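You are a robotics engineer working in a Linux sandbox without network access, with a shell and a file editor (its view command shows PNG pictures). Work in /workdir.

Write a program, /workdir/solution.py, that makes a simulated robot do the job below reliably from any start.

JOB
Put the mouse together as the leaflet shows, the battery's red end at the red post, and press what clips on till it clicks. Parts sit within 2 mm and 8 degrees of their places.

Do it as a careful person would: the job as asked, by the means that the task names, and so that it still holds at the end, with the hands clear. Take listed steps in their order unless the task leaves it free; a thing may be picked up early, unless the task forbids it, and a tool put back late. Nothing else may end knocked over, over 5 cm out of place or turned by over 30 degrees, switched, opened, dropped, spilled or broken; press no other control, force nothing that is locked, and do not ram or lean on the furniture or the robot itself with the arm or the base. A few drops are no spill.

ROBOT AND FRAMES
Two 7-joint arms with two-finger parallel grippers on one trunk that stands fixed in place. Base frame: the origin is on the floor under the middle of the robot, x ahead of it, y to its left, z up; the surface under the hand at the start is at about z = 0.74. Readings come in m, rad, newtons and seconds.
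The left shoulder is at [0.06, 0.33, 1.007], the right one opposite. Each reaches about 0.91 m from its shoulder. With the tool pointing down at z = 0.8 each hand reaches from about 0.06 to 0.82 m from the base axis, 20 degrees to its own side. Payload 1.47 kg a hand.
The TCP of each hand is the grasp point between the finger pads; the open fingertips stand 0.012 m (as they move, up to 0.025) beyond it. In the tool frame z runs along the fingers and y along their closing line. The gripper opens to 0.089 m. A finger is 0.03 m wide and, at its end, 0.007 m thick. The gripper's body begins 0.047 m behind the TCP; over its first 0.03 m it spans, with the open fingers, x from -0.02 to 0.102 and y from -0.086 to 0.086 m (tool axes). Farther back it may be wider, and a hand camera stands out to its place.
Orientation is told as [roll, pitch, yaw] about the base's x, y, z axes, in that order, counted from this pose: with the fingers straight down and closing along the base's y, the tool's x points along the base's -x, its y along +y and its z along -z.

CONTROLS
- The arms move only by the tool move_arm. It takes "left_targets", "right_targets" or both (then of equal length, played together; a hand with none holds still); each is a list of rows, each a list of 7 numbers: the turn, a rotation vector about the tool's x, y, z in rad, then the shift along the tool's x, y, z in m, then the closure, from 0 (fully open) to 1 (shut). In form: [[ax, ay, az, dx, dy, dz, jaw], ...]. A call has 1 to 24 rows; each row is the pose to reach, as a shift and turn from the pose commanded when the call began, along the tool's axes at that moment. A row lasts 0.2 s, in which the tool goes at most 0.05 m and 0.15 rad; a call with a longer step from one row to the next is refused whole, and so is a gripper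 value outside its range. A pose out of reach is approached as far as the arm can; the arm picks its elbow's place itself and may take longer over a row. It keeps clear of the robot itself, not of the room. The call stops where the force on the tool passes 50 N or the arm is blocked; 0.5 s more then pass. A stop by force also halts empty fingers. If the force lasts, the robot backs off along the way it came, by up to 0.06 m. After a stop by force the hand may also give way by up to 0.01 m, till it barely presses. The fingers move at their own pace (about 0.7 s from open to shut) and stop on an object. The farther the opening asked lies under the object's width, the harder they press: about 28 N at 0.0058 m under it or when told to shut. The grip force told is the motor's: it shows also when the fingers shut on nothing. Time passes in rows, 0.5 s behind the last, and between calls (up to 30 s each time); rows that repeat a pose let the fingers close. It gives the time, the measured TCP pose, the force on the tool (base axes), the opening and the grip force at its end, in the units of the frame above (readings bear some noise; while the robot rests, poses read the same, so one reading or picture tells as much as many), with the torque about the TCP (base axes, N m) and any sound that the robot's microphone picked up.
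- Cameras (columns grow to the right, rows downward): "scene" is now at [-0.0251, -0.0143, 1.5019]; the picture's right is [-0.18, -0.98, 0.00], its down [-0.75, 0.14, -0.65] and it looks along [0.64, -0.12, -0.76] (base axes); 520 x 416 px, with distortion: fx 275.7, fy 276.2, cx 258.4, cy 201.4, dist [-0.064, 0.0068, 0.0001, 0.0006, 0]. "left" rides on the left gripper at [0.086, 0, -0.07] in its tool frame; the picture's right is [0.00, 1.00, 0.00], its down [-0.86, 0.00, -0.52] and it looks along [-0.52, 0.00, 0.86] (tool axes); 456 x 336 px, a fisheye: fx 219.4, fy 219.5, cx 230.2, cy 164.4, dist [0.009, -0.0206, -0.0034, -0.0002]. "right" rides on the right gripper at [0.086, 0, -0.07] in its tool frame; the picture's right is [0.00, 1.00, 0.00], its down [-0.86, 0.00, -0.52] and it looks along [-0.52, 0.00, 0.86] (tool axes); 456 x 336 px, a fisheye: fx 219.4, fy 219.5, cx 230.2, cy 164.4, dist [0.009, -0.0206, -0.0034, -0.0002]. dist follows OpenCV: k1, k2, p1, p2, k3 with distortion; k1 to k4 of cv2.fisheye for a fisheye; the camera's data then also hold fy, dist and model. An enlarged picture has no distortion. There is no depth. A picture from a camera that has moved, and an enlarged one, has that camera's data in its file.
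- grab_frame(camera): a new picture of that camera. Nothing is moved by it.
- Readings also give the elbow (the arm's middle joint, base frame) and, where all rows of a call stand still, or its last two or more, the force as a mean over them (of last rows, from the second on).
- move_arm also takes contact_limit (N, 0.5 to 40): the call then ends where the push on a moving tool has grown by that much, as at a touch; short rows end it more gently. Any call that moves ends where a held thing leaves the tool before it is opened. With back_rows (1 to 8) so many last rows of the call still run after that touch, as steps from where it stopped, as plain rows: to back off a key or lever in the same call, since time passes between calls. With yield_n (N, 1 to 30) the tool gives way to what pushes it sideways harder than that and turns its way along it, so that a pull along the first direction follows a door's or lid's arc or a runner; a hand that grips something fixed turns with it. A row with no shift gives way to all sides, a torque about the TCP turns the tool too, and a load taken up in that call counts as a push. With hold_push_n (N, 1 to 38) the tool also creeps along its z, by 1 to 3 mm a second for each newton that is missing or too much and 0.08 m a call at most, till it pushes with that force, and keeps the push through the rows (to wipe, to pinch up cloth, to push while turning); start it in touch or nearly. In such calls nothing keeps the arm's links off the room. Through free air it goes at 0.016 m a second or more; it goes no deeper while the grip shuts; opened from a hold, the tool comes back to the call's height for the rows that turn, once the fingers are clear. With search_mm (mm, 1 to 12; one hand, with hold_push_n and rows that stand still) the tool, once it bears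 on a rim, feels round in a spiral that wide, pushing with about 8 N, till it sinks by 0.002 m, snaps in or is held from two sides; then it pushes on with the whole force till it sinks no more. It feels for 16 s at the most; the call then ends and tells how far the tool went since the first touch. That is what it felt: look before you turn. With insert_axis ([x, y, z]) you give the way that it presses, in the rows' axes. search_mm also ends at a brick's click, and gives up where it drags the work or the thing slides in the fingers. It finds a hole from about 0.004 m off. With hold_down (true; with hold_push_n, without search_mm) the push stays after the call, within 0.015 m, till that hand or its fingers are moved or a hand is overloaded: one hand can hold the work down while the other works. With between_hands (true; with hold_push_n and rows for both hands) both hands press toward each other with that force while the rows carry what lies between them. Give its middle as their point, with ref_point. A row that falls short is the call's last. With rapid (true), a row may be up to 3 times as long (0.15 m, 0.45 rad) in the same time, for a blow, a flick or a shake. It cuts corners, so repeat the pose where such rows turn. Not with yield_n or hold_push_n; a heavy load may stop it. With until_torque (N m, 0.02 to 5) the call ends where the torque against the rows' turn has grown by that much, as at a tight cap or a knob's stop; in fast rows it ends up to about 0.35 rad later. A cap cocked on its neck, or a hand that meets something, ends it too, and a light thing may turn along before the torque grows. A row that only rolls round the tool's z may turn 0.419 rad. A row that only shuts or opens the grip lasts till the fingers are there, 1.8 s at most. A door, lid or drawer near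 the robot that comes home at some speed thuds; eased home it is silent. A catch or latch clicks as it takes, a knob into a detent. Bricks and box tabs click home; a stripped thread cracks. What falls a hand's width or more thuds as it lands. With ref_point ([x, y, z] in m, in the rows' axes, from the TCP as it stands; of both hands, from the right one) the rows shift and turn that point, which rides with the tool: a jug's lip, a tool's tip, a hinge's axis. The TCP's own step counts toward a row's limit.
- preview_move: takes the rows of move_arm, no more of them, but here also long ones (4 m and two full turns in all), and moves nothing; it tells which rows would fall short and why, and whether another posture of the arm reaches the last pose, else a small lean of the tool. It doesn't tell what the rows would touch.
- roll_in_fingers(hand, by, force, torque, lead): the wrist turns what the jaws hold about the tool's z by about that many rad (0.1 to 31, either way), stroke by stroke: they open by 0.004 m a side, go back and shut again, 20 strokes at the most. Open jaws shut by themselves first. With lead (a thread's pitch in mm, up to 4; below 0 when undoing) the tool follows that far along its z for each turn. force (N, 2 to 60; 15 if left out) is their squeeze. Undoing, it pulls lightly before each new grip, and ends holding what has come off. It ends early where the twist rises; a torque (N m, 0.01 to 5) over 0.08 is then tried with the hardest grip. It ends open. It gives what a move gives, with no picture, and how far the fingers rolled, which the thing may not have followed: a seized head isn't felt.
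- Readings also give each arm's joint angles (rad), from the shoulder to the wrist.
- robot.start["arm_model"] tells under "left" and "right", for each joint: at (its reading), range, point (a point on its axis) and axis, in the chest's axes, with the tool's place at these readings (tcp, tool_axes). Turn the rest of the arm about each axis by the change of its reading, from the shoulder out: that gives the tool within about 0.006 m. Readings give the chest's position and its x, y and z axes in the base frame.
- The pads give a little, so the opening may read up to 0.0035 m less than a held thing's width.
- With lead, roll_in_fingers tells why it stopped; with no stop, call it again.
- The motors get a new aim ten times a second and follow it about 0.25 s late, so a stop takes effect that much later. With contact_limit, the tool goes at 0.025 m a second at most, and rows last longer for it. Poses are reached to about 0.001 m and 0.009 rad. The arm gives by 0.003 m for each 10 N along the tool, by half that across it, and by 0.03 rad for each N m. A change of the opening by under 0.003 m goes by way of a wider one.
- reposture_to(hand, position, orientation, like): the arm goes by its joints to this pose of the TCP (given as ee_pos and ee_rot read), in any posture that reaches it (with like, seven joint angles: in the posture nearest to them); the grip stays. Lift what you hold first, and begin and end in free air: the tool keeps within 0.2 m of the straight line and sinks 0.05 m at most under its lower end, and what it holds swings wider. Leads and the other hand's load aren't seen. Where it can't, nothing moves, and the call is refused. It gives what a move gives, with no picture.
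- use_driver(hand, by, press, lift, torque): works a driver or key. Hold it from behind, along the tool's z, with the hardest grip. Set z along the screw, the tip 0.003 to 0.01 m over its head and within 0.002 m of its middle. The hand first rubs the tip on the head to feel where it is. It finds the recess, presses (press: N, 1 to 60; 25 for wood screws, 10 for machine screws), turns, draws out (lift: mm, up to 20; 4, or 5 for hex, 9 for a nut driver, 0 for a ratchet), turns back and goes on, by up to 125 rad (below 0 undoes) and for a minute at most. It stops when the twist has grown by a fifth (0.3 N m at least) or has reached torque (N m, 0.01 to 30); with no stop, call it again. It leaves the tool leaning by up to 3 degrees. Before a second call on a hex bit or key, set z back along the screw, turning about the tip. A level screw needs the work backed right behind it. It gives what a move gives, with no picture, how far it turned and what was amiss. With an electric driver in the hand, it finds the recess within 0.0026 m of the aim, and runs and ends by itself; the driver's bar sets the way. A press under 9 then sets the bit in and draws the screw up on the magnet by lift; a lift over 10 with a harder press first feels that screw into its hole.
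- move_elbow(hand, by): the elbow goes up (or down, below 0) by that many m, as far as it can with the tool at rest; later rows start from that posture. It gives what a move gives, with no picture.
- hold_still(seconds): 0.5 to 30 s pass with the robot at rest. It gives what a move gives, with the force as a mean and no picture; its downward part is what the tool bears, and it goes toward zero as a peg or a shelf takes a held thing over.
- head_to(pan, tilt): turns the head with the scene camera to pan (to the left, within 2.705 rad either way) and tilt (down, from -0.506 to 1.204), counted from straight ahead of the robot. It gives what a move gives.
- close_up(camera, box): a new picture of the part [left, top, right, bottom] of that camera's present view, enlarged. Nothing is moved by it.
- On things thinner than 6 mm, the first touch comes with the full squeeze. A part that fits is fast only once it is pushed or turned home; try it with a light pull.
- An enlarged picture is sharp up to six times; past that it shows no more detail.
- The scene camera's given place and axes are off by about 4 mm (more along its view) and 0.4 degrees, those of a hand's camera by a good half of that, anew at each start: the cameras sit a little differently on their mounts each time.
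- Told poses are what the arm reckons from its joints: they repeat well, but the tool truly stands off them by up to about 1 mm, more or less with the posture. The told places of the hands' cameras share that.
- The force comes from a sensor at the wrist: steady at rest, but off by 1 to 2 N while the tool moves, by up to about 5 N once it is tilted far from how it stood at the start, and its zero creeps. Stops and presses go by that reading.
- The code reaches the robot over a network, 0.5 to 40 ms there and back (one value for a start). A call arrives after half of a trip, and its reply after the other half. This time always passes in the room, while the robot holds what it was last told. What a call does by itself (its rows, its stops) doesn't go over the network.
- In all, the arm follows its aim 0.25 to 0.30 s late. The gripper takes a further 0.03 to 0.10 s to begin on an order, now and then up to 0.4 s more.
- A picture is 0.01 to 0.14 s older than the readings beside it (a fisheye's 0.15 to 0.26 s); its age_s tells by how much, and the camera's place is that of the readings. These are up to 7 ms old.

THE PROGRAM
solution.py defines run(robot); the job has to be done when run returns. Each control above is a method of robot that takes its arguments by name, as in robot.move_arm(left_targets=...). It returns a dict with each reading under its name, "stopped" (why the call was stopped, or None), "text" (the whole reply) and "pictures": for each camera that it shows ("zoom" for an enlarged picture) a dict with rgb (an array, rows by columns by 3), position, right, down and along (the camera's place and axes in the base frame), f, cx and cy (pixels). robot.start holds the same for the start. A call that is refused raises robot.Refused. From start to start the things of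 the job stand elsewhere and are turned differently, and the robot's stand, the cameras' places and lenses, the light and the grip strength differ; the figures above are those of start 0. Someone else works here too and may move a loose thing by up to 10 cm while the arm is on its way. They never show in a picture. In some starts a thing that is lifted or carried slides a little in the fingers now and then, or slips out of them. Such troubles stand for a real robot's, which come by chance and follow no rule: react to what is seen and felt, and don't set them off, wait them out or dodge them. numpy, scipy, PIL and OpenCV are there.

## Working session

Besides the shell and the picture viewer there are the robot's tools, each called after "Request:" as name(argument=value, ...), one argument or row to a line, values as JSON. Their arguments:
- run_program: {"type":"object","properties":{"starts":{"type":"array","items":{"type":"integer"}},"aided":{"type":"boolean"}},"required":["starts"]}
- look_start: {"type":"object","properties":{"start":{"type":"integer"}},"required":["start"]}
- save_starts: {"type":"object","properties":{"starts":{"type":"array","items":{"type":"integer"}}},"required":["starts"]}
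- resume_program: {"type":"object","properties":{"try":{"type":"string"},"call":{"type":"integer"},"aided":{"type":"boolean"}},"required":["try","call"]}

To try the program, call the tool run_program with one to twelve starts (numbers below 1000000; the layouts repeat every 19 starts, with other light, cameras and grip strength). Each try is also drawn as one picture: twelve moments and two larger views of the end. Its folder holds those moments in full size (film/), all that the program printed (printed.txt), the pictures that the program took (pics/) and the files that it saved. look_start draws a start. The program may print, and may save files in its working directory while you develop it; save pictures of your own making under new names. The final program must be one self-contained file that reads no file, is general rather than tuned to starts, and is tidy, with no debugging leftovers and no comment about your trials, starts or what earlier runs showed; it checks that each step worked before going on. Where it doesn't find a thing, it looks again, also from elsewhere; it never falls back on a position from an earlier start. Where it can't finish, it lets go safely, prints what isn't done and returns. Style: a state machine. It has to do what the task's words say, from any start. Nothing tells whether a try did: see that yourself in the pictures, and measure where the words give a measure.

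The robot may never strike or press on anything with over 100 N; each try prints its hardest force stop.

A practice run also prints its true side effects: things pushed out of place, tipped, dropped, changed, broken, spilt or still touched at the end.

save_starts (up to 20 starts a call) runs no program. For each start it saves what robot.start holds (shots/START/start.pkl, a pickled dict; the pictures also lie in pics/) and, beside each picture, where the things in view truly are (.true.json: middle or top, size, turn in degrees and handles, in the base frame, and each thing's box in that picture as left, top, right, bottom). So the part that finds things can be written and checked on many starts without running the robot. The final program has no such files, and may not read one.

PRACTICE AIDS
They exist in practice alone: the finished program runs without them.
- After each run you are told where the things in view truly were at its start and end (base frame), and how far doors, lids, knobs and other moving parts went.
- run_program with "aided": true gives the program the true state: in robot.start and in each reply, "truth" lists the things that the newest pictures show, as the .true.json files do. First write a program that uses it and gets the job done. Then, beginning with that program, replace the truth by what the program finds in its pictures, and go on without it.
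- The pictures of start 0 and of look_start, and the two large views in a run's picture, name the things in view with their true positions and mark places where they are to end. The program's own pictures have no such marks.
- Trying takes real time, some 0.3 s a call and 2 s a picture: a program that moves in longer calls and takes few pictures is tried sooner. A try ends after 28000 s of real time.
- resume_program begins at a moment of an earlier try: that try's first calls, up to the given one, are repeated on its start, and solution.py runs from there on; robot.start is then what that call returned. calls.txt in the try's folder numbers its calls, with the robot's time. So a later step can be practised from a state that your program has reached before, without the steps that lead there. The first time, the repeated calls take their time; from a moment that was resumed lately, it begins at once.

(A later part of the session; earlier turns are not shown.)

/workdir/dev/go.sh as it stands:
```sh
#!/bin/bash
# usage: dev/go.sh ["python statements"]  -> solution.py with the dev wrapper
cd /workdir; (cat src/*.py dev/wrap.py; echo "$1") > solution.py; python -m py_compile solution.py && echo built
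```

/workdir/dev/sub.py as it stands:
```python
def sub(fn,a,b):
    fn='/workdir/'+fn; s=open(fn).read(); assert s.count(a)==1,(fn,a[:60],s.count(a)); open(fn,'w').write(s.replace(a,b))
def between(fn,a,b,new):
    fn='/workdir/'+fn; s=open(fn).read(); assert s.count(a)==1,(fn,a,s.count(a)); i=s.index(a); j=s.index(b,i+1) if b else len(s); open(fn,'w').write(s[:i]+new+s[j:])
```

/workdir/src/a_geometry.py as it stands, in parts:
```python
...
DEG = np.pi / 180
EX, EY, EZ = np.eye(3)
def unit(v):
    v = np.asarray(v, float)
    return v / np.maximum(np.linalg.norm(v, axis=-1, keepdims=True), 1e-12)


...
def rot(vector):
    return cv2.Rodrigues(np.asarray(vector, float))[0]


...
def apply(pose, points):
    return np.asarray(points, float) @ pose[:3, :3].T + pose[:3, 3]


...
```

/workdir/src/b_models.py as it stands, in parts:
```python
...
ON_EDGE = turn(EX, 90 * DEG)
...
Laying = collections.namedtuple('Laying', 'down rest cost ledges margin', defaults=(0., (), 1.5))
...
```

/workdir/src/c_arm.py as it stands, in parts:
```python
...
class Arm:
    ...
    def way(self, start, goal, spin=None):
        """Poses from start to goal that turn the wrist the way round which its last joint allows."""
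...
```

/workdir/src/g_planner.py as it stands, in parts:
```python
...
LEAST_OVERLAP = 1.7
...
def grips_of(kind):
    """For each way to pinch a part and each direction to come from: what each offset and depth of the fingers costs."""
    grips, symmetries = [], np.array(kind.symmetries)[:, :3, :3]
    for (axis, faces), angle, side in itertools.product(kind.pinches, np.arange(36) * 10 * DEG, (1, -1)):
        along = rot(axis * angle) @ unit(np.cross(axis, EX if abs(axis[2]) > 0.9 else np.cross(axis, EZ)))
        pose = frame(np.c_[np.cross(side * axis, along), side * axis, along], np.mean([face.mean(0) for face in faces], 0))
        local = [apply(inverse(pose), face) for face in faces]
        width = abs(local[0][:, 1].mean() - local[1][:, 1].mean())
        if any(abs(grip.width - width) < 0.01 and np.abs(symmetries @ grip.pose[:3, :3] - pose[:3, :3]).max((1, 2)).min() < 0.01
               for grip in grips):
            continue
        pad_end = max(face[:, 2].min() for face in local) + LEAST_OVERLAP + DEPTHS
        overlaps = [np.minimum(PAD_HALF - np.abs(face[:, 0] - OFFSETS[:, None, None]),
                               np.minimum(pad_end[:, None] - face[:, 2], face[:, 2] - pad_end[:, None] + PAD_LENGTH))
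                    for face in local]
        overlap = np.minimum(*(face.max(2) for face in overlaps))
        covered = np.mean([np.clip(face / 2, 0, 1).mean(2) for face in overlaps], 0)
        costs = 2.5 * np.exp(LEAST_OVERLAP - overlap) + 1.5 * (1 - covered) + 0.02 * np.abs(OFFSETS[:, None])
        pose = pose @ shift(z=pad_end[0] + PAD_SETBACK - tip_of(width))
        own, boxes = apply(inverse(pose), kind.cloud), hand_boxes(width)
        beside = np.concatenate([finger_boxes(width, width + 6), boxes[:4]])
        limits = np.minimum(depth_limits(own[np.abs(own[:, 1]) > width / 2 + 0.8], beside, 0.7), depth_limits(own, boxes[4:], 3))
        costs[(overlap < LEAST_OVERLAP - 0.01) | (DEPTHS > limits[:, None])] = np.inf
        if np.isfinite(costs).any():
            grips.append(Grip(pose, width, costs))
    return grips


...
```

```bash
cd /workdir; cut -c1-190 runs/029_start1/notes.txt
```

```text
[ 367]   located pink cover {2: 3.1} [  21.07 -145.04  -12.55] e[81.1 -4.  67.2] gap 0.00
[ 375]   located palm shell {2: 3.0} [  92.34 -113.27    0.  ] e[  -0.     0.  -156.9] gap 0.00
[ 386]   plan r>mat[-0.1 -1.  -0.2] c20.0 w50.5 lean 9/9 gaps [2.0, 3.0] lift 0
[ 395]     sight 10 take pink cover score 4.7 shift [-0.33  0.46  0.09] turn [-0.06 -0.13  0.27] open 54.3
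[ 397]       free  354 miss [ 0.34  0.52 -0.04] F [0.  0.5 0.8] 4.0 floor 0.8 finger 2.9 palm shell [ 74.2 -92.2  10.1] box2
[ 398]       touch 355 miss [ 0.24 -0.28  2.06] F [0.4 0.1 1. ] 2.0 floor 0.4
[ 409]     sight 10 carry pink cover score 3.4 shift [-0.03  0.16  0.58] turn [ 0.21 -0.08  0.1 ] open 50.1
[ 413]       free  363 miss [-0.35  0.09  0.61] F [-0.9  0.4  1.9] 4.0 floor 0.6
[ 423]   located pink cover {2: 3.6} [-53.13 -70.46 -12.55] e[ 81.1  -4.  -63.9] gap 0.00
[ 425]   plan r>SEAT c13.0 w57.7 lean 70/31 gaps [3.0, 1.0] lift 6
[ 432]     sight 10 take pink cover score 3.4 shift [0.22 0.82 0.15] turn [0.01 0.   0.16] open 64.0
[ 434]       free  377 miss [ 0.25  0.09 -0.17] F [-0.2  0.1  1.7] 4.0 floor 0.7
[ 436]       touch 378 miss [0.25 0.09 2.33] F [0.1 0.4 1.6] 2.0 floor 0.8
[ 438] !!! take: the fingers shut to 51.2 mm on the pink cover, not to 57.7 mm
[ 449]   located pink cover {2: 3.3} [-65.46 -70.33 -12.55] e[ 81.1  -4.  -11.8] gap 0.00
[ 460]   plan r>mat[-0.1 -1.  -0.2] c19.9 w50.5 lean 19/19 gaps [3.0, 3.0] lift 0
[ 467]     sight 10 take pink cover score 4.4 shift [-0.02  0.24  0.11] turn [-0.15  0.01  0.17] open 56.8
[ 469]       free  392 miss [-0.09 -0.43  0.11] F [0.3 0.5 0.6] 4.0 floor 1.2
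[ 470]       touch 393 miss [-0.19 -0.23  2.21] F [0.1 0.3 1.2] 2.0 floor 0.8
[ 478]     sight 10 carry pink cover score 3.5 shift [-0.13 -0.04 -0.21] turn [ 0.3  -1.52 -0.28] open 50.1
[ 481]       touch 400 miss [-0.18  0.51  0.74] F [0.2 0.7 1. ] 4.0 floor 0.6
[ 491]   located pink cover {2: 3.5} [-53.33 -70.69 -12.55] e[ 81.1  -4.  -64. ] gap 0.00
[ 493]   plan r>SEAT c13.0 w57.7 lean 70/31 gaps [3.0, 1.0] lift 6
[ 500]     sight 10 take pink cover score 3.4 shift [0.17 0.34 0.15] turn [0.01 0.   0.05] open 64.0
[ 502]       free  414 miss [ 0.05  0.08 -0.07] F [-0.2  0.7  0.8] 4.0 floor 0.9
[ 504]       touch 415 miss [-0.05 -0.12  2.33] F [-0.1  0.5  1.1] 2.0 floor 0.8
[ 505] !!! take: the fingers shut to 51.6 mm on the pink cover, not to 57.7 mm
[ 517]   located pink cover {2: 3.6} [-55.11 -68.49 -12.55] e[ 81.1  -4.  -51.6] gap 0.00
[ 528]   plan l>mat[-0.1 -1.  -0.2] c20.1 w50.5 lean 11/11 gaps [3.0, 3.0] lift 0
[ 537]     sight 10 take pink cover score 3.2 shift [-0.28 -0.28 -0.08] turn [ 0.09 -0.09  0.02] open 56.8
[ 539]       free  430 miss [-0.15  0.1  -0.7 ] F [-0.3 -0.4  0.2] 4.0 floor 0.5
[ 541]       touch 431 miss [-0.05  0.2   1.7 ] F [-0.3 -0.1  0.2] 2.0 floor 0.4
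[ 547]     sight 10 carry pink cover score 2.5 shift [ 0.23 -0.07  0.21] turn [ 0.49 -3.82 -0.51] open 50.1
[ 550]       free  438 miss [-0.7   0.33  0.06] F [-0.  -0.1  1.2] 4.0 floor 0.5
[ 563]   located pink cover {2: 2.8} [-52.72 -70.47 -12.55] e[ 81.1  -4.  -63.4] gap 0.00
[ 565]   plan r>SEAT c13.0 w57.7 lean 70/31 gaps [3.0, 1.0] lift 6
[ 569]     sight 10 take pink cover score 3.5 shift [0.14 0.95 0.13] turn [ 0.01  0.   -0.03] open 64.0
[ 571]       free  452 miss [-0.43 -0.01 -0.05] F [-0.1  0.3  1.3] 4.0 floor 0.7
[ 573]       touch 453 miss [-0.33 -0.21  2.45] F [-0.2  0.2  1.5] 2.0 floor 0.7
[ 577]    call 457 stopped: stopped in row 7 (right hand): the held thing left the tool; the commanded pose is now the measured one
[ 577] !!! carry: right arm: stopped in row 7 (right hand): the held thing left the tool; the commanded pose is now the measured one
[ 588]   located pink cover {2: 3.0} [-42.32 -90.01 -12.55] e[81.1 -4.  92.4] gap 0.00
[ 603]   plan r>mat[-0.1 -1.  -0.2] c23.9 w50.5 lean 21/21 gaps [0.7, 3.0] lift 0
[ 614]     sight 10 take pink cover score 4.0 shift [-0.15 -0.3  -0.12] turn [-0.05 -0.03 -0.07] open 51.6
[ 616]       free  471 miss [0.33 0.12 0.36] F [0.1 0.5 0.9] 4.0 floor 0.5 finger 0.6 base [-42.8 -25.    4.3] box3
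[ 617]       touch 472 miss [0.43 0.12 2.86] F [-0.2  0.7  1.5] 2.0 floor 0.5 finger 0.6 base [-42.8 -25.    4.3] box3
[ 628]     sight 10 carry pink cover score 3.6 shift [ 0.09 -0.02  0.15] turn [-0.27  1.18 -0.06] open 50.1
[ 631]       free  480 miss [-0.59 -0.05  0.8 ] F [0.4 0.9 1.9] 4.0 floor 1.3
[ 641]   located pink cover {2: 2.9} [-53.14 -71.22 -12.55] e[ 81.1  -4.  -63.3] gap 0.00
[ 643]   plan r>SEAT c13.0 w57.7 lean 70/31 gaps [3.0, 1.0] lift 6
[ 647]     sight 10 take pink cover score 3.5 shift [0.1 0.8 0.2] turn [ 0.02  0.01 -0.01] open 64.0
[ 649]       touch 493 miss [ 0.01  0.21 -0.13] F [0.3 0.2 0.8] 4.0 floor 0.9
[ 650]       touch 494 miss [0.01 0.21 2.27] F [0.4 0.4 1.3] 2.0 floor 0.9
[ 660]     sight 10 carry pink cover score 3.3 shift [ 0.46 -0.19  0.11] turn [ 0.14 -0.01  0.22] open 58.0
[ 661]     sight 10 carry base score 1.7 shift [0.11 0.55 0.04] turn [-0.   -0.01 -0.19] open 58.0
[ 664]       free  503 miss [-0.64  0.31  0.24] F [ 0.3 -0.7  2.3] 4.0 floor 2.0 finger 1.7 base [54.3 10.4  9.4] box0
[ 673]   inspected {2: 3.1} [-0.57  0.24  1.03] [-0.35 -0.28  1.76]
[ 679]    call 515 heard 'snap'
[ 679]       free  515 miss [0.15 0.77 2.08] F [ 0.8 -0.5  5.1] 5.0 floor 30.9
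[ 687]   inspected {2: 3.3} [-0.53 -0.14 -0.48] [-0.07 -0.28  1.44]
[ 687] === step 11 grey cover call 522
[ 694]   located grey cover {2: 2.0} [  17.34 -175.08  -24.81] e[-79.2 -14.5 176.6] gap 0.00
[ 702]   plan r>mat[-0.1  0.4 -0.9] c19.1 w53.2 lean 3/53 gaps [1.0, 3.0] lift 0
[ 710]     sight 11 take grey cover score 2.2 shift [-0.33 -0.58 -0.21] turn [-0.04 -0.01 -0.12] open 54.9
[ 712]       free  533 miss [-0.09  0.    0.14] F [0.3 0.4 0.7] 4.0 floor 5.1
[ 718]     sight 11 carry grey cover score 1.7 shift [-0.09  0.    0.29] turn [0.07 1.56 0.04] open 53.2
[ 721]       touch 540 miss [0.29 0.12 2.22] F [0.3 0.6 0.5] 4.0 floor 4.6
[ 731]   located grey cover {2: 2.1} [ -48.05 -165.35  -11.78] e[-24.2  -7.3  91.9] gap -0.00
[ 733]   plan r>SEAT c9.6 w53.2 lean 35/10 gaps [3.0, 1.0] lift 6
[ 738]     sight 11 take grey cover score 2.8 shift [-0.01  0.31 -0.05] turn [-0.02  0.07  0.21] open 59.5
[ 741]       free  554 miss [0.07 0.55 0.24] F [0.8 0.9 0.2] 4.0 floor 2.4
[ 747]     sight 11 carry grey cover score 1.9 shift [-0.15 -0.04 -0.63] turn [ 0.63 -4.08 -0.77] open 53.2
[ 748]     sight 11 carry base score 1.2 shift [-0.19 -0.35  0.11] turn [ 0.   -0.02 -0.19] open 53.2
[ 752]       free  564 miss [-0.42  0.49  0.19] F [0.7 0.5 0.4] 4.0 floor 11.6 finger -0.4 base [57.5 -6.5 13.1] box0
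[ 761]   inspected {2: 2.2} [-0.2  -0.16  0.64] [-0.08 -0.14  0.56]
[ 766]    call 576 heard 'snap'
[ 766]       free  576 miss [0.09 0.43 2.07] F [ 1.1 -0.1  3.8] 5.0 floor 31.1
[ 774]   inspected {2: 2.2} [-0.19  0.   -0.45] [ 0.16 -0.15  0.6 ]
[ 774] === step 12 palm shell call 583
[ 782]   located palm shell {2: 2.9} [  92.29 -113.14    0.  ] e[   0.     0.  -156.9] gap 0.00
[ 782]   plan r>SEAT c4.7 w58.0 lean 0/0 gaps [3.0, 2.0] lift 0
[ 785]     sight 12 take palm shell score 2.1 shift [0.11 0.   0.08] turn [-0.01  0.01 -0.14] open 64.0
[ 787]       free  593 miss [0.18 0.06 0.06] F [0.8 0.6 0.3] 4.0 floor 3.1
[ 797]     sight 12 carry palm shell score 2.6 shift [ 0.37 -0.08 -0.63] turn [ 0.08  1.14 -0.13] open 57.6
[ 798]     sight 12 carry base score 0.0 shift [ 0.2   0.02 -0.05] turn [ 0.   -0.   -0.14] open 57.6
[ 802]       free  602 miss [-0.32 -0.15 -0.05] F [0.7 0.6 0.3] 3.0 floor 8.2 finger 2.7 grey cover [  8.3 -28.7   8.8] box1
[ 805]    call 603 heard 'snap'
[ 805]       free  603 miss [-0.22  0.25  0.85] F [0.4 1.2 1.6] 4.0 floor 5.9 finger 1.4 base [-24.  -28.2   4.4] box1
[ 814]   inspected {2: 2.7} [-0.14  0.2   0.49] [-1.84  0.36  0.26]
[ 814] === step 13  call 611
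[ 817] !!! The mouse is put together.
[ 817] end, cpu 106
```

View /workdir/runs/029_start1/film.png

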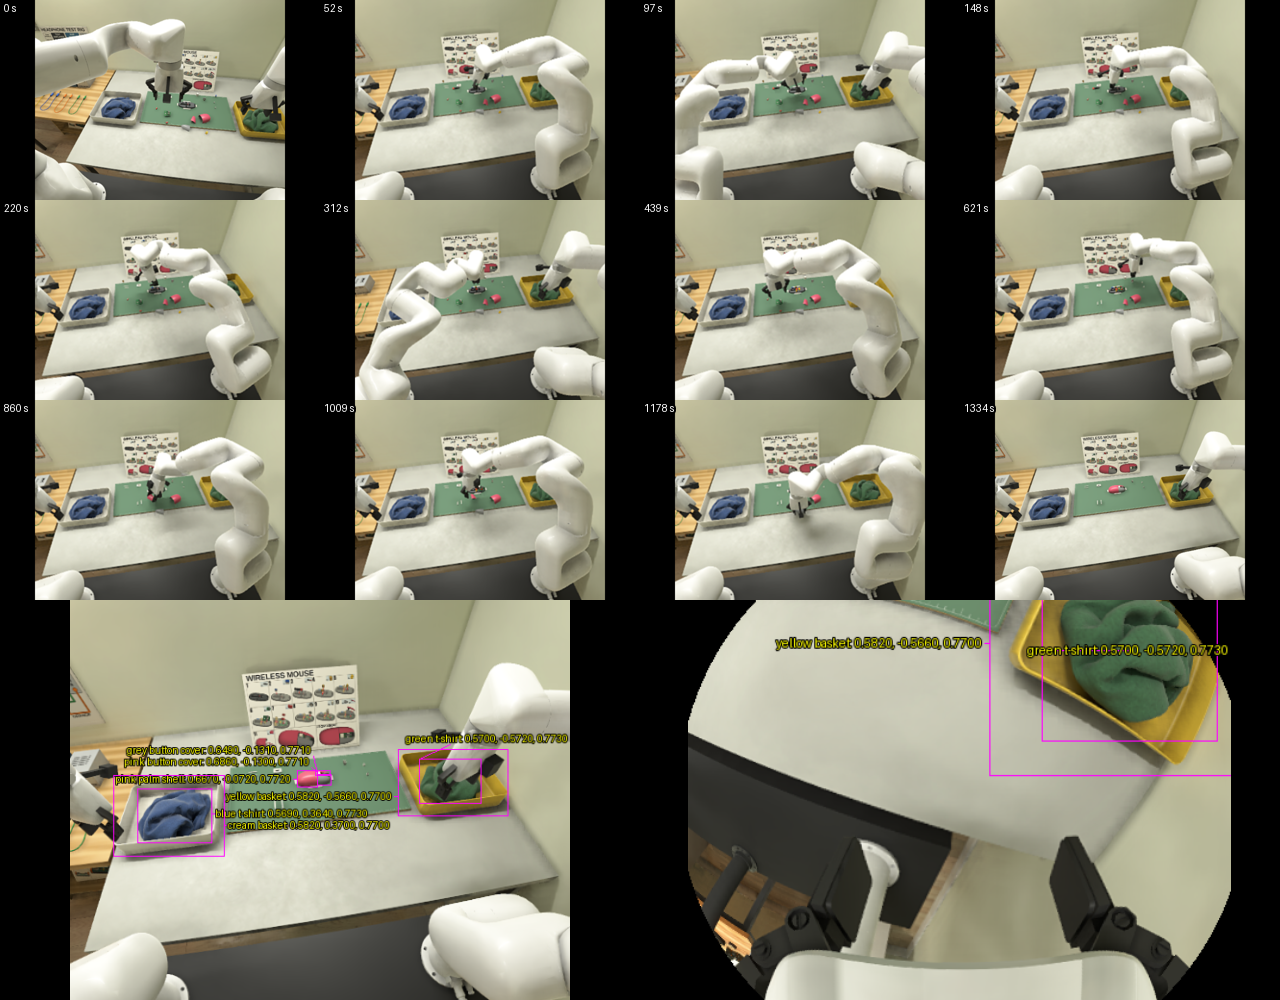

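```bash
cd /workdir; sed -n 1,227p src/b_models.py
```

```text
# ---------------------------------------------------------------- the parts

# A paint is a range of log(red / green), log(blue / green) and log(brightness against the mat).
PAINTS = {
    'pink': ((0.50, 0.95), (0.03, 0.35), (-1.0, 0.8)),
    'red': ((0.80, 1.60), (-0.45, 0.00), (-0.8, 0.8)),
    'blue': ((-0.90, -0.25), (0.40, 1.00), (-0.9, 0.7)),
    'yellow': ((0.12, 0.35), (-1.90, -1.00), (-0.6, 0.8)),
    'brass': ((-0.08, 0.35), (-1.40, -0.50), (-0.8, 0.8)),
    'green': ((-0.90, -0.48), (-0.60, -0.32), (-0.7, 0.3)),
    'grey': ((-0.05, 0.04), (-0.01, 0.07), (-0.7, 0.3)),
    'white': ((-0.06, 0.05), (-0.18, 0.01), (-0.35, 0.8)),
    'black': ((-0.12, 0.10), (-0.16, 0.12), (-3.0, -0.9)),
}
UPRIGHT = [(0, 0, -1)]
ON_EDGE = turn(EX, 90 * DEG)

# A way to set a part down: the side that is down when it is let go and when it has come to rest, and the cost.  So that
# a finger can reach below the part, it may be set at the rim of the mat, with one of its ledges outward, a margin inside.
Laying = collections.namedtuple('Laying', 'down rest cost ledges margin', defaults=(0., (), 1.5))
STANDING = Laying(-EZ, -EZ, ledges=(EX, EY))


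def standing_up(*sides):
    """Layings for a part that stands up by itself when it is let go with one of these sides down."""
    return [STANDING] + [Laying(unit(side), -EZ, 1.5) for side in sides]


class Kind:
    """A sort of thing: its shape and paints, where fingers can pinch it and which sides it rests on."""

    def __init__(self, name, surfaces, loops=(), bulk=(), paints=(), pinches=(), downs=UPRIGHT, axis=EZ, folds=1,
                 flip=None, marks=(), layings=(STANDING,), spacing=1.):
        self.name, self.surfaces, self.mesh, self.pinches = name, surfaces, Mesh(surfaces, loops), pinches
        self.paints, self.marks, self.layings = paints, marks, layings
        self.cloud = Mesh([*surfaces, *bulk]).cloud(spacing)
        self.sparse = self.cloud[np.unique(np.round(self.cloud * 5 / self.mesh.radius), axis=0, return_index=True)[1]]
        self.sparse = np.vstack([self.sparse, self.mesh.hull])
        self.walls = ConvexHull(self.sparse).equations
        self.downs, self.axis, self.round = unit(downs), axis, folds > 2
        self.symmetries = [turn(axis, 2 * np.pi * k / folds) for k in range(folds)]
        if flip is not None:
            self.symmetries += [pose @ turn(flip, np.pi) for pose in self.symmetries]

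    def folds_about(self, down):
        """How often the thing looks the same in a full turn about the vertical while this side is down."""
        return sum(np.linalg.norm(same[:3, :3] @ down - down) < 0.01 for same in self.symmetries)

    def side_down(self, pose):
        """Of the sides that the thing can rest on, the one that is most nearly down in a pose."""
        return min((same[:3, :3] @ down for same in self.symmetries for down in self.downs), key=lambda down: pose[2, :3] @ down)

    def nearest(self, pose, to):
        """The pose that looks the same as this one and is turned least from the other."""
        if self.round:
            pose = min((pose @ same for same in self.symmetries), key=lambda p: angle_of(inverse(to) @ p))
            return frame(rot(turn_between(to[:3, :3] @ self.axis, pose[:3, :3] @ self.axis)) @ to[:3, :3], pose[:3, 3])
        return min((pose @ same for same in self.symmetries), key=lambda p: angle_of(inverse(to) @ p))

    def levelled(self, pose):
        """The pose of a round part, rolled so that its first pinch is level."""
        axis = pose[:3, :3] @ self.axis
        if not self.round or abs(axis[2]) > 0.99:
            return pose
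        across, level = pose[:3, :3] @ next(a for a, _ in self.pinches if a @ self.axis == 0), np.cross(axis, EZ)
        return pose @ turn(self.axis, np.arctan2(np.cross(across, level) @ axis, across @ level))

    def apart(self, pose, other):
        """Distance between the middles and angle between the attitudes of two poses."""
        pose = self.nearest(pose, other)
        middles = apply(pose, self.mesh.centre), apply(other, self.mesh.centre)
        return np.linalg.norm(middles[0] - middles[1]), angle_of(inverse(other) @ pose)

    def alike(self, pose, other):
        distance, angle = self.apart(pose, other)
        return distance < 0.3 * self.mesh.radius and angle < 20 * DEG

    def depth(self, points):
        """How deep points, given in the thing's frame, lie inside its hull."""
        return -(points @ self.walls[:, :3].T + self.walls[:, 3]).max(1)


def pinch(axis, x, y, z):
    """The two faces of a box across an axis, as points; a single number stands for plus and minus that."""
    spans = [span if np.ndim(span) else (-span, span) for span in (x, y, z)]
    lines = [np.linspace(low, high, 1 + int(min(np.ceil(high - low), 12))) for low, high in spans]
    return axis, [np.array(list(itertools.product(*[[spans[k][end]] if axis[k] else lines[k] for k in range(3)])))
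                  for end in (0, 1)]


def turned(profile, paints=0, x=0., y=0., count=24, pose=None):
    return loft([ring(circle(radius, x, y, count), z) for radius, z in profile], paints, pose=pose)


def rounded(half_x, half_y, corner, profile):
    return loft([ring(oblong(half_x - inset, half_y - inset, corner=corner - inset / 2), z) for inset, z in profile])


def arc(a, b, power, start, end, count):
    angles = np.linspace(start, end, count)
    rays = np.c_[np.cos(angles), np.sin(angles)]
    return rays * [a, b] * (np.abs(rays) ** power).sum(1, keepdims=True) ** (-1 / power)


def pocket(shape):
    return loft([ring(shape(grown), z) for grown, z in ((1.3, 3.5), (1.3, 9), (1, 9), (0.73, 9), (0, 8.27), (0, 4))],
                [UNSEEN, UNSEEN, 0, 0, 0], caps=(UNSEEN, 0))


def fork(x, y, paint=0):
    prong = np.array([[5, 11.5], [5, 16.3], [3.16, 16.3], [1.83, 14.2], [1.83, 11.5]])
    return [block(x - 5, x + 5, y - 1.53, y + 1.53, 0, 11.5, paint)] + [
        prism(prong * [side, 1] + [x, 0], -y - 1.53, -y + 1.53, paint, ON_EDGE) for side in (1, -1)]


def make_base():
    plate, sole = (arc(a, b, 2.78, 0, 2 * np.pi, 65)[:-1] for a, b in ((56.2, 25.2), (59.9, 29)))
    nose = np.array([[51, 17], [51, 19.3], [55, 17], [58, 12.8], [60, 4], [57, 4]])
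    surfaces = [block(4.1, 6.6, -4, 4, 9, 15.9), block(-49.25, -47.2, -4, 4, 9, 14.35),
                prism(nose, -7.2, 7.2, UNSEEN, ON_EDGE), prism(sole, 0, 3.4, UNSEEN),
                pocket(lambda e: oblong(25.6 + e, 7.4 + e, -21.5)), pocket(lambda e: oblong(6.26 + e, 8.26 + e, 17)),
                pocket(lambda e: oblong(6.26 + e, 2.5 + e, -29, 14))]
    for side in (1, -1):
        surfaces += [block(-25, 25, side * 29.56, side * 37.4, 0, 3.35), block(side * 60.6, side * 68.43, -11, 11, 0, 3.35),
                     turned([(2.2, 9), (2.2, 17.95), (1.2, 19.1)], 0, 14.5, side * 15, 16),
                     pocket(lambda e: circle(6.26 + e, -5, side * 17))]
    bulk = [prism(plate, 4, 9), prism(sole, 0, 4), prism(nose, -7.2, 7.2, pose=ON_EDGE)]
    return Kind('base', surfaces, [ring(plate, 9)], bulk)


def make_circuit_board():
    surfaces = [prism(np.array([[-21, -21], [7, -21], [21, -14], [21, 14], [7, 21], [-21, 21]]), 0, 1.55)]
    loops = [ring(oblong(4, 5.45, -12.1), 1.55)]
    for side in (1, -1):
        surfaces += fork(10, side * 5.3, 1) + [loft([
            ring(oblong(6.63 + grown, 3.12 + grown, 3.95, side * 13.03), z)
            for grown, z in ((1.55, 1.55), (1.55, 4.6), (0.82, 4.6), (0, 3.78), (0, 1.56))], 1)]
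        loops.append(ring(circle(2.5, -14.6, side * 15, 24), 1.55))
    return Kind('circuit board', surfaces, loops, paints=['green'], downs=UPRIGHT + [(-0.5, 0, 1)],
                layings=standing_up((-1.3, 0, -1), (1.3, 0, -1)),
                pinches=[pinch(EY, (5, 15), 6.83, (2, 13)), pinch(EY, (-21, 7), 21, (0, 1.55))])


def make_cover(colour, side):
    share = np.linspace(0, 1, 13)
    stations = 8.55 + 49.4 * np.sin(share * 0.45 * np.pi) / np.sin(0.45 * np.pi)
    sizes = CubicSpline(np.linspace(0, 1, 5), [(29, 31.8), (28.06, 27.2), (25.07, 21.53), (19.63, 15.78), (12.76, 9.4)])
    rings = []
    for x, size in zip(stations, sizes(share)):
        walls = [arc(a, b, 2.62, 0, np.arctan2((1 - (7.65 / a) ** 2.62) ** (1 / 2.62), 7.65 / a), 10)
                 for a, b in (size, size - 1.88)]
        rings.append(np.c_[np.full(20, x), np.vstack([walls[0], walls[1][::-1]])] * [1, side, 1])
    tube = turned([(2.35, 7.2), (2.35, 6.7), (3.62, 6.7), (3.62, 25)], 1, 14.5, side * 15, 16)
    rear, nose = rings[0][:10], rings[-1]
    aslant = [(rot(EZ * -side * yaw * DEG) @ EX, [rear[side * rear[:, 1] > least], nose[side * nose[:, 1] < most]])
              for yaw, least, most in ((4, 25, 13), (18, 27.5, 9.5), (21, 27.5, 9.5))]
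    by_corners = rot(EY * 29 * DEG) @ EX, [rear[side * rear[:, 1] < 12.5], nose[nose[:, 2] < 2.5]]
    by_feet = unit((0, side * 21.35, -31.5)), [rear[:1], rear[-1:]]
    by_tube = pinch(EX, (10.9, 18.1), (side * 15, side * 15), (6.7, 20))
    on_side, on_tube, on_back = unit(np.array([(-0.07, -0.986, -0.154), (-0.141, -0.428, -0.893), (0.23, 0.77, 0.6)]) * [1, side, 1])
    toppling = [Laying(np.array([0, side * np.cos(roll * DEG), np.sin(roll * DEG)]), rest, cost)
                for roll, rest, cost in ((150, on_side, 3), (143, on_side, 6), (-74, on_tube, 3), (-68, on_tube, 6))]
    return Kind(f'{colour} cover', [loft(rings, [[0] * 10 + [1] * 9 + [0]]), tube], paints=[colour, 'black'],
                pinches=[(EX, [rings[0], nose]), *aslant, by_corners, by_feet, by_tube], downs=[on_side, on_tube, on_back],
                layings=[Laying(on_side, on_side), Laying(on_tube, on_tube, 0., [-EX], -1.8), *toppling])


def make_palm_shell():
    rings = []
    for x in 8.4 - 68.26 * np.sin(np.linspace(0, np.pi / 2, 14)):
        u = x / 60
        a = 29.08 * (1 - abs(u) ** 2.71) ** (1 / 2.71)
        b = (32.86 - 6.31 * u - 0.57 * u * u) * (1 - abs(u) ** 2.16) ** (1 / 2.16)
        walls = arc(a, b, 2.62, 0, np.pi, 21), arc(max(a - 1.9, 1), max(b - 1.9, 0.5), 2.62, np.pi, 0, 21)
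        rings.append(np.c_[np.full(42, x), np.vstack(walls)])
    return Kind('palm shell', [loft(rings, [[0] * 21 + [1] * 20 + [0]])], paints=['pink', 'black'],
                pinches=[pinch(EY, (-18, 8), 29, (0, 8))], downs=UPRIGHT + [(-0.1, 0, 1), EX],
                layings=standing_up((1, 0, -1), (-2.5, 0, -1)))


ALL_SIDES = UPRIGHT + [EX, EY, EZ]
BASE = make_base()
RECEIVER = Kind('receiver', [block(-6, 6, -2.1, 2.1, 0, 9.9, 1),
                             rounded(7, 3.05, 1.1, [(0.8, 9.9), (0, 10.7), (0, 16.2), (0.8, 17)])],
                paints=['blue'], downs=UPRIGHT + [(1, 0, -0.09), (0, 1, -0.09), EZ], folds=2,
                pinches=[pinch(EY, 6, 3.05, (10.7, 16.2)), pinch(EX, 7, 2, (10.7, 16.2)), pinch(EZ, 6, 2.1, (0, 17))])
BATTERY = Kind('battery', [turned([(6.95, -24.75), (6.95, 12.2), (6.95, 23.3), (2.5, 23.3), (2.5, 24.75)], [0, 1, 2, 2],
                                  pose=turn(EY, 90 * DEG))],
               paints=['black', 'red'], axis=EX, folds=12, pinches=[pinch(EY, (-24, 23), 6.95, 0), pinch(EX, 24.75, 1.5, 1.5)])
WEIGHT = Kind('weight', [turned([(5.3, -8.5), (6, -7.8), (6, 7.8), (5.3, 8.5)])], paints=['brass'],
              downs=UPRIGHT + [EY], folds=12, flip=EX, pinches=[pinch(EX, 6, 0, 7.8), pinch(EZ, 3.5, 3.5, 8.5)])
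LENS = Kind('lens', [block(-6, 6, -8, 8, 0, 4.1), block(-3.4, 3.4, -4.95, 4.95, 4.1, 13.4)], paints=['yellow'],
            downs=UPRIGHT + [(1, 0, 0.28), (0, 1, 0.33), EZ], folds=2, layings=standing_up((0.6, 0, -1), (0, 0.6, -1)),
            pinches=[pinch(EY, 3.4, 4.95, (4.1, 13.4)), pinch(EX, 3.4, 4.95, (4.1, 13.4)),
                     pinch(EY, 6, 8, (0, 4.1)), pinch(EX, 6, 8, (0, 4.1)), pinch(EZ, 3.4, 4.95, (0, 13.4))])
CIRCUIT_BOARD = make_circuit_board()
SWITCH = Kind('microswitch', [block(-6.35, 6.35, -2.85, 2.85, 0, 9), block(-1.3, 1.3, -0.7, 0.7, 9, 9.5)],
              paints=['red'], marks=[((0, 0, 9.3), (0, 0, 1), 'white')], downs=ALL_SIDES, folds=2,
              pinches=[pinch(axis, 6.35, 2.85, (0, 9)) for axis in (EX, EY, EZ)])
WHEEL = Kind('scroll wheel', [turned([(9.35, -3.3), (10, -2.7), (10, 2.7), (9.35, 3.3)], count=36, pose=ON_EDGE),
                              turned([(1.5, -6.9), (1.5, 6.9)], count=12, pose=ON_EDGE)],
             paints=['grey'], downs=UPRIGHT + [(0, 1, -0.45)], axis=EY, folds=12, flip=EZ,
             pinches=[(EY, [apply(ON_EDGE, ring(circle(9.3), z)) for z in (3.3, -3.3)]), pinch(EX, 10, 2.7, 0)])
BUTTON = Kind('speed button', [rounded(6.55, 7.25, 2.1, [(0, 0), (0, 7.2), (0.4, 7.6), (0, 8), (0, 23.05), (1.05, 24.1)])],
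              [ring(oblong(4.4, 5.9), 0)], paints=['white'], downs=ALL_SIDES, folds=2,
              pinches=[pinch(EY, 4.5, 7.25, (0, 23)), pinch(EX, 6.55, 5.2, (0, 23)), pinch(EZ, 5, 6, (0, 24.1))])
PINK_COVER, GREY_COVER, PALM_SHELL = make_cover('pink', 1), make_cover('grey', -1), make_palm_shell()

# The project board carries the base in its middle, with the nose along x, and a few stands.
MAT = (-300, 300, -175, 115)
MAT_HEIGHT, BASKET_HEIGHT, SHIRT_HEIGHT = 11., 49., 82.
BASKETS = [(-616, -319, -206, 36), (319, 616, -206, 36)]
LEAFLET_WIDTH, LEAFLET_LENGTH, LEAFLET_SLOPE = 422., 302., 62 * DEG
PROJECT_BOARD = Kind('project board', [block(*MAT, -MAT_HEIGHT, 0)], spacing=100)
LEAFLET = Mesh([block(-LEAFLET_WIDTH / 2, LEAFLET_WIDTH / 2, 0, LEAFLET_LENGTH, -5, 0)])
LEAFLET_LEAN = shift(z=2.4 - MAT_HEIGHT) @ turn(EX, LEAFLET_SLOPE)
STAND_PIN = Kind('stand pin', [turned([(3.9, 0), (3.9, 6.6), (2.1, 6.6), (2.1, 11.9), (1.1, 13)], count=16)], folds=12)
RAIL = Kind('rail', [block(-2, 2, -17, 17, 0, 8)])
BAR = Kind('bar', [block(-14, 14, -1.3, 1.3, 0, 3)])
STANDS = [(STAND_PIN, shift(194.6, 45)), (STAND_PIN, shift(194.6, -5)), (RAIL, shift(-142, -95)), (RAIL, shift(-118, -95)),
          (BAR, shift(-212, 74.7)), (BAR, shift(-212, 57.3)), (Kind('holder', [block(-14.8, 14.8, -9, 9, 0, 5)]), shift(-125, 70)),
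          (Kind('wheel stand', fork(0, 5.3) + fork(0, -5.3)), shift(125, 65))]
ON_STANDS = {CIRCUIT_BOARD: shift(-130, -95, 8), WHEEL: shift(125, 65, 13)}
STATION = Mesh([block(*MAT, -MAT_HEIGHT, 0)] + [(apply(pose, points), triangles, paint) for kind, pose in [(BASE, shift())] + STANDS
                                               for points, triangles, paint in kind.surfaces])
```

```bash
cd /workdir; cat dev/t7.py dev/snap.py dev/takes.py; python dev/takes.py 026 2>&1 | head -70
```

```text
# offline planner check on located poses:  t7.py STARTS(comma) [steps]
exec(open('/workdir/dev/t5.py').read().split("if __name__")[0])
def say(t,w,goal):
    a,b=t.source@t.held,t.target@t.held; d=-t.target[2,:3]
    return '%s>%s c%.0f w%.0f %.0f/%.0f g%s,%s^%.0f'%(t.arm.side[0],'S' if t.site is goal else ('rim' if t.site.support else 'mat')+('' if d[2]<-.99 else str(np.round(d,1)).replace(' ','')),t.cost,t.width,np.arccos(min(1,-a[2,2]))/DEG,np.arccos(min(1,-b[2,2]))/DEG,*t.gaps,t.target[2,3]-t.site.rest[2,3])
def runof(s): return '018_start0' if s==0 else '02%d_start%d'%(4 if s<10 else 5,s)
def load(s):
    S=loadlog(runof(s))[-1]['world']; w=World(S['station'],S['leaflet']); steps=leaflet_steps(); w.parts=[x.part for x in steps]
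    for p,(_,q) in zip(w.parts,S['parts']): g=w.gap_under(p.kind,q,1.); p.pose=moved(q,-g*EZ) if abs(g)<1.2 else q
    return w,steps,Planner(w,Rig(FakeRobot(s)).arms)
def upto(s,k):
    w,steps,pl=load(s)
    for step in steps[:k]: step.part.pose=step.place(w); step.part.seated=True
    return w,steps[k],pl
if __name__=='__main__':
  only=[int(a) for a in sys.argv[2:]]
  for s in map(int,sys.argv[1].split(',')):
    w,steps,pl=load(s)
    for i,step in enumerate(steps):
        t0=time.time(); out=[]; goal=step.site(w)
        for n in range(5 if not only or i in only else 0):
            ts=pl.transfers(step.part,[goal])
            if not ts:
                sh=pl.shove(step.part,0)
                if not sh: out.append('NO PLAN'); break
                c=apply(sh.start,finger_corners(0))[:,2].min()-apply(step.part.pose,step.part.kind.sparse)[:,2].min()
                out.append('shove %s %s z%s y%s h%.1f'%(sh.arm.side[0],np.round(sh.sweep@w.station[:3,:3])[:2],np.round(sh.start[:3,2]@w.station[:3,:3],1),np.round(sh.start[:3,1]@w.station[:3,:3],1),c)); step.part.pose=sh.outcome; continue
            out.append(say(ts[0],w,goal)); step.part.pose=ts[0].site.departures[0][0] if ts[0].site.departures else ts[0].site.rest
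            if ts[0].site is goal: break
        step.part.pose=goal.rest; step.part.seated=True
        if out: print(s,i,step.part.kind.name[:6].ljust(6),'%.0fs'%(time.time()-t0),' | '.join(out),flush=True)
# offline Assembly from a snapshot: m = at(run, call)  (nearest snapshot at or before call)
exec(open('/workdir/dev/lib.py').read())
def at(run, call):
    D = pickle.load(open(f'/workdir/runs/{run}/snaps.pkl', 'rb')); call = max(k for k in D if k != 'start' and k <= call); S = D[call]
    class R: start = D['start']
    m = Assembly(R()); w = World(S['world']['station'], S['world']['leaflet']); w.parts = [x.part for x in m.steps]
    w.base.pose = S['world']['base']
    for i, (p, (_, q)) in enumerate(zip(w.parts, S['world']['parts'])): p.pose = q; p.seated = i < S['done']
    for a, v in zip(m.rig.arms, S['arms']): a.mount, a.bias, a.aim, a.jaw = v
    m.world = m.scout.world = m.pilot.world = w; m.planner = Planner(w, m.rig.arms); m.done = S['done']; side = {a.side: a for a in m.rig.arms}
    m.pilot.out = side.get(S['out']); m.part = m.step.part; m.S = S; m.call = call
    return m
def calls(run): return [(k, v['state'], v['done']) for k, v in pickle.load(open(f'/workdir/runs/{run}/snaps.pkl', 'rb')).items() if k != 'start']
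def loc(w, pose):
    q = inverse(w.station) @ pose; return '%s z%s x%s' % (q[:3, 3].round(0), q[:3, 2].round(2), q[:3, 0].round(2))
def why(m, arm, start, goal, opening, load=()):
    w = m.world; points = w.obstacles(w.station[:3, 3], far=900)
    room = lambda pose: w.room(pose, np.array([*arm.boxes(pose, opening), *load]), points)
    def lifted(pose, height, back):
        rise = max(w.station[2, 3] + height - pose[2, 3], 0)
        return arm.within_reach(moved(pose, rise * EZ + back * unit((arm.shoulder - pose[:3, 3]) * [1, 1, 0])))
    ends = [(pose[:3, 3], room(pose)) for pose in (start, goal)]; print('start', loc(w, start), '%.1f' % ends[0][1], 'goal', loc(w, goal), '%.1f' % ends[1][1], 'ik', arm.solve([start, goal])[1], arm.solve([goal])[0])
    for height, back in ((None, 0), (CRUISE, 0), (CRUISE + 50, 140)):
        stops = [start, goal] if height is None else [start, lifted(start, height, 0), lifted(start, height, back), lifted(goal, height, back), lifted(goal, height, 0), goal]
        poses = [pose for a, b in zip(stops, stops[1:]) if np.abs(a - b).max() > 1e-6 for pose in arm.way(a, b)]
        poses = [arm.within_reach(pose, 4) for pose in poses[:-1]] + [goal]
        short = [room(pose) - min(20, *(0.6 * free - 1 + 0.1 * np.linalg.norm(pose[:3, 3] - place) for place, free in ends)) for pose in poses]
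        print(' ', height, back, 'worst %.1f at %d/%d' % (min(short), np.argmin(short), len(poses)), 'ik %.2f' % arm.solve(poses)[1].mean())
import sys,glob,re
for d in sorted(glob.glob(f'/workdir/runs/{sys.argv[1]}*')):
    L=open(d+'/notes.txt').read().split('\n'); step=0
    for i,l in enumerate(L):
        if '=== step' in l: step=int(l.split()[l.split().index('step')+1])
        if '  plan' in l and step in (10,11):
            m=re.search(r'plan (\w)>(\w+).* c(\S+) w(\S+) lean (\S+)',l); out='ok'; fl=[]
            for x in L[i+1:i+14]:
                if '!!!' in x: out=x.split('!!! ')[1]; out=re.sub(r'the fingers shut to| mm on.*|\w+ arm: stopped in |\(.*','',out)[:22]; break
                if 'carry' in x: out='ok'+re.search(r'open (\S+)',x).group(1); break
                f=re.search(r'(touch|free).* floor (\S+)',x)
                if f: fl.append(f.group(1)[0]+f.group(2))
            if float(m.group(4))>30: print(d.split('start')[1],m.group(1)+m.group(2)[0],'w'+m.group(4)[:2],m.group(5).split('/')[0],fl[-1] if fl else '',out.replace('take: ',''),end=' | ')
print()
1 lr w50 1 t-0.1 ok50.1 | 1 rS w52 15 f1.0 ok52.0 | 1 rr w50 1 t0.1 ok50.1 | 1 rS w52 35 f1.6 ok52.4 | 10 rr w50 9 t0.4 ok50.0 | 10 rS w52 34 f1.1  46.7 | 10 rr w50 9 t0.9 ok50.0 | 10 rS w52 35 t1.2  46.4 | 10 rr w50 1 t0.4 ok50.0 | 10 rS w52 35 f2.0 ok51.7 | 10 rm w57 60 f1.6 ok58.0 | 10 rr w50 1 f0.5 ok50.0 | 10 rS w52 24 f1.8 carry: row 13  | 10 rr w50 1 t0.3 ok50.0 | 10 rS w52 24 f1.6 ok52.4 | 11 lr w50 61 f1.3 ok49.9 | 11 rS w52 25 f2.1  46.4 | 11 lr w50 1 f0.3 row 2  | 11 rm w52 46 f4.0 ok51.5 | 11 rm w52 47 f5.7 ok51.5 | 11 lm w38 3 f2.8 ok37.8 | 11 rm w52 57 f2.7 ok51.5 | 11 lm w38 3 f3.1 ok37.8 | 11 rm w52 57 f3.2 ok51.5 | 16 rr w50 1 f0.1 ok50.2 | 16 rS w52 35 f1.3  46.0 | 16 rS w52 15 f2.3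 ok52.4 | 16 rm w57 40 f1.2  51.3 | 16 rm w50 29 f1.7 ok50.2 | 16 lS w52 62 f0.1 ok52.1 | 16 lS w52 62 f-0.2 ok51.7 | 16 lS w52 62 f-0.3 ok52.1 | 16 lS w52 62 t0.3 ok52.1 | 18 lr w50 1 f0.6 ok49.9 | 18 lS w52 35 f2.0  46.7 | 18 lm w57 10 t0.5 ok58.0 | 18 lr w50 1 f0.2 ok49.9 | 18 lS w52 34 t1.1 ok52.9 | 18 rr w50 1 t-0.1 ok49.9 | 18 rS w52 34 f1.9 ok53.1 | 3 lr w50 1 f-0.0 ok49.9 | 3 lS w52 35 f1.4 ok52.5 | 3 rm w50 38 f2.3 ok49.9 | 3 lS w52 62 t-0.5 ok51.9 | 5 rr w50 1 f0.1 row 2  | 5 rr w50 9 f0.2 ok50.0 | 5 rS w52 25 f1.6 ok51.7 | 5 rr w50 1 f-0.1 row 2  | 5 rr w50 9 f-0.0 row 2  | 5 rm w52 35 f2.9 carry: row 18  | 5 rS w52 21 f1.9 ok53.2 | 7 rr w50 9 t0.3 ok49.9 | 7 rS w52 35 f1.9  46.1 | 7 lm w52 5 f0.8 carry: row 2  | 7 rr w50 1 t-0.1 ok49.9 | 7 rS w52 35 f1.8  46.1 | 7 rS w52 35 f1.0  46.4 | 7 lS w52 35 f1.9  46.4 | 7 rm w52 46 t0.5 ok51.5 | 7 lS w52 35 f0.9  47.2 | 7 lr w50 61 f1.8 ok49.6 | 7 lS w52 35 f1.7  46.4 | 7 lS w52 35 f1.9  46.4 | 7 lS w52 35 f1.7  46.4 | 7 lm w52 59 f1.3 ok52.5 | 7 rS w52 35 t0.7 ok52.0 | 7 rr w50 1 t-0.3 row 2  | 7 rm w50 7 t0.2 ok49.9 | 7 lS w52 62 t-0.0 ok52.0 | 8 rm w52 31 f0.9 ok51.5 | 8 rm w52 57 f2.8 ok51.5 | 8 rm w52 47 f5.7 ok51.5 | 8 lm w52 57 f2.3 ok51.5 | 8 lm w38 3 f3.3 ok37.4 | 8 lm w52 58 f2.4 ok51.5 | 8 lm w38 3 f3.1 ok37.4 | 8 lm w52 57 f2.4 ok51.5 | 8 rm w52 36 f5.0 ok51.5 | 8 rm w52 58 f3.1 ok51.5 | 8 rm w52 57 f2.0 ok51.5 | 8 rm w52 47 f5.1 ok51.5 | 
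```

```bash
cd /workdir; python - <<'E'
exec(open('dev/sub.py').read())
sub('src/b_models.py', """STANDING = Laying(-EZ, -EZ, ledges=(EX, EY))
""", """STANDING = Laying(-EZ, -EZ, ledges=(EX, EY))
# A way to hold a part: the line along which the fingers close, the points that each can bear on, and the cost.
Pinch = collections.namedtuple('Pinch', 'axis faces cost', defaults=(0.,))
""")
sub('src/b_models.py', """    return axis, [np.array(list(itertools.product(*[[spans[k][end]] if axis[k] else lines[k] for k in range(3)])))
                  for end in (0, 1)]""", """    return Pinch(axis, [np.array(list(itertools.product(*[[spans[k][end]] if axis[k] else lines[k] for k in range(3)])))
                        for end in (0, 1)])""")
sub('src/b_models.py', "next(a for a, _ in self.pinches if a @ self.axis == 0)", "next(way.axis for way in self.pinches if way.axis @ self.axis == 0)")
sub('src/b_models.py', "aslant = [(rot(EZ * -side * yaw * DEG) @ EX, [rear[side * rear[:, 1] > least], nose[side * nose[:, 1] < most]])", "aslant = [Pinch(rot(EZ * -side * yaw * DEG) @ EX, [rear[side * rear[:, 1] > least], nose[side * nose[:, 1] < most]])")
sub('src/b_models.py', "by_corners = rot(EY * 29 * DEG) @ EX, [rear[side * rear[:, 1] < 12.5], nose[nose[:, 2] < 2.5]]", "by_corners = Pinch(rot(EY * 29 * DEG) @ EX, [rear[side * rear[:, 1] < 12.5], nose[nose[:, 2] < 2.5]], 8.)")
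sub('src/b_models.py', "by_feet = unit((0, side * 21.35, -31.5)), [rear[:1], rear[-1:]]", "by_feet = Pinch(unit((0, side * 21.35, -31.5)), [rear[:1], rear[-1:]])")
sub('src/b_models.py', "pinches=[(EX, [rings[0], nose]),", "pinches=[Pinch(EX, [rings[0], nose]),")
sub('src/b_models.py', "pinches=[(EY, [apply(ON_EDGE", "pinches=[Pinch(EY, [apply(ON_EDGE")
sub('src/g_planner.py', "for (axis, faces), angle, side in", "for (axis, faces, cost), angle, side in")
sub('src/g_planner.py', "costs = 2.5 * np.exp(LEAST_OVERLAP - overlap)", "costs = cost + 2.5 * np.exp(LEAST_OVERLAP - overlap)")
E
grep -n "pinches" src/*.py | grep -v b_models; dev/go.sh; (timeout 550 python dev/t7.py 0,1,3,4 10 11 > /tmp/a.txt 2>&1 &  timeout 550 python dev/t7.py 2,10,16,18 10 11 > /tmp/b.txt 2>&1; wait); cat /tmp/a.txt /tmp/b.txt
```

```text
src/g_planner.py:60:    for (axis, faces, cost), angle, side in itertools.product(kind.pinches, np.arange(36) * 10 * DEG, (1, -1)):
built
0 10 pink c 19s r>rim[-0.1-0.4-0.9] c20 w50 1/54 g3.0,2.0^0 | r>S c10 w53 47/20 g2.0,1.0^6
0 11 grey c 27s l>rim[-0.10.4-0.9] c21 w50 9/64 g3.0,1.4^1 | r>S c11 w53 17/10 g3.0,0.7^6
1 10 pink c 21s l>rim[-0.1-0.4-0.9] c21 w50 1/54 g1.4,2.0^0 | l>S c10 w53 47/20 g2.0,1.0^6
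1 11 grey c 22s r>mat[-0.10.4-0.9] c19 w53 4/53 g1.0,3.0^0 | r>S c10 w53 37/10 g3.0,1.0^6
3 10 pink c 19s l>rim[-0.1-0.4-0.9] c20 w50 1/54 g3.0,2.0^0 | l>S c9 w53 47/20 g2.0,1.0^6
3 11 grey c 43s r>mat[-0.11.-0.2] c28 w50 39/39 g3.0,3.0^0 | r>rim[-0.10.4-0.9] c21 w50 71/17 g3.0,1.4^0 | r>S c10 w53 37/10 g3.0,1.0^6
4 10 pink c 38s r>mat[-0.1-1.-0.2] c27 w50 19/19 g3.0,3.0^0 | r>rim[-0.1-0.4-0.9] c20 w50 71/17 g3.0,1.4^0 | l>S c10 w53 47/20 g2.0,1.0^6
4 11 grey c 36s l>mat[-0.11.-0.2] c28 w50 21/21 g3.0,3.0^0 | l>rim[-0.10.4-0.9] c21 w50 71/17 g3.0,1.4^0 | r>S c11 w53 7/20 g3.0,0.7^6
2 10 pink c 19s r>rim[-0.1-0.4-0.9] c21 w50 9/64 g3.0,1.4^1 | r>S c10 w53 47/20 g2.0,1.0^6
2 11 grey c 27s r>rim[-0.10.4-0.9] c21 w50 1/54 g3.0,1.4^0 | r>S c10 w53 37/10 g3.0,1.0^6
10 10 pink c 23s r>rim[-0.1-0.4-0.9] c21 w50 1/54 g3.0,1.4^0 | r>S c10 w53 47/20 g2.0,1.0^6
10 11 grey c 47s r>mat[-0.11.-0.2] c39 w58 60/60 g2.0,3.0^0 | r>rim[-0.10.4-0.9] c20 w50 71/17 g3.0,1.4^0 | r>S c10 w53 37/10 g3.0,1.0^6
16 10 pink c 17s l>rim[-0.1-0.4-0.9] c20 w50 1/54 g3.0,1.4^0 | l>S c9 w53 47/20 g2.0,1.0^6
16 11 grey c 40s r>mat[-0.11.-0.2] c37 w58 40/40 g3.0,3.0^0 | r>rim[-0.10.4-0.9] c20 w50 1/54 g3.0,2.0^0 | r>S c10 w53 37/10 g3.0,1.0^6
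18 10 pink c 23s l>rim[-0.1-0.4-0.9] c21 w50 1/54 g3.0,1.4^0 | l>S c9 w53 47/20 g2.0,1.0^6
18 11 grey c 19s r>rim[-0.10.4-0.9] c22 w50 1/54 g1.0,1.4^0 | r>S c10 w53 37/10 g3.0,1.0^6
```

```bash
cd /workdir; dev/go.sh "RESUME=('026_start1',338); CTX['stop']=11"
```

```text
built
```

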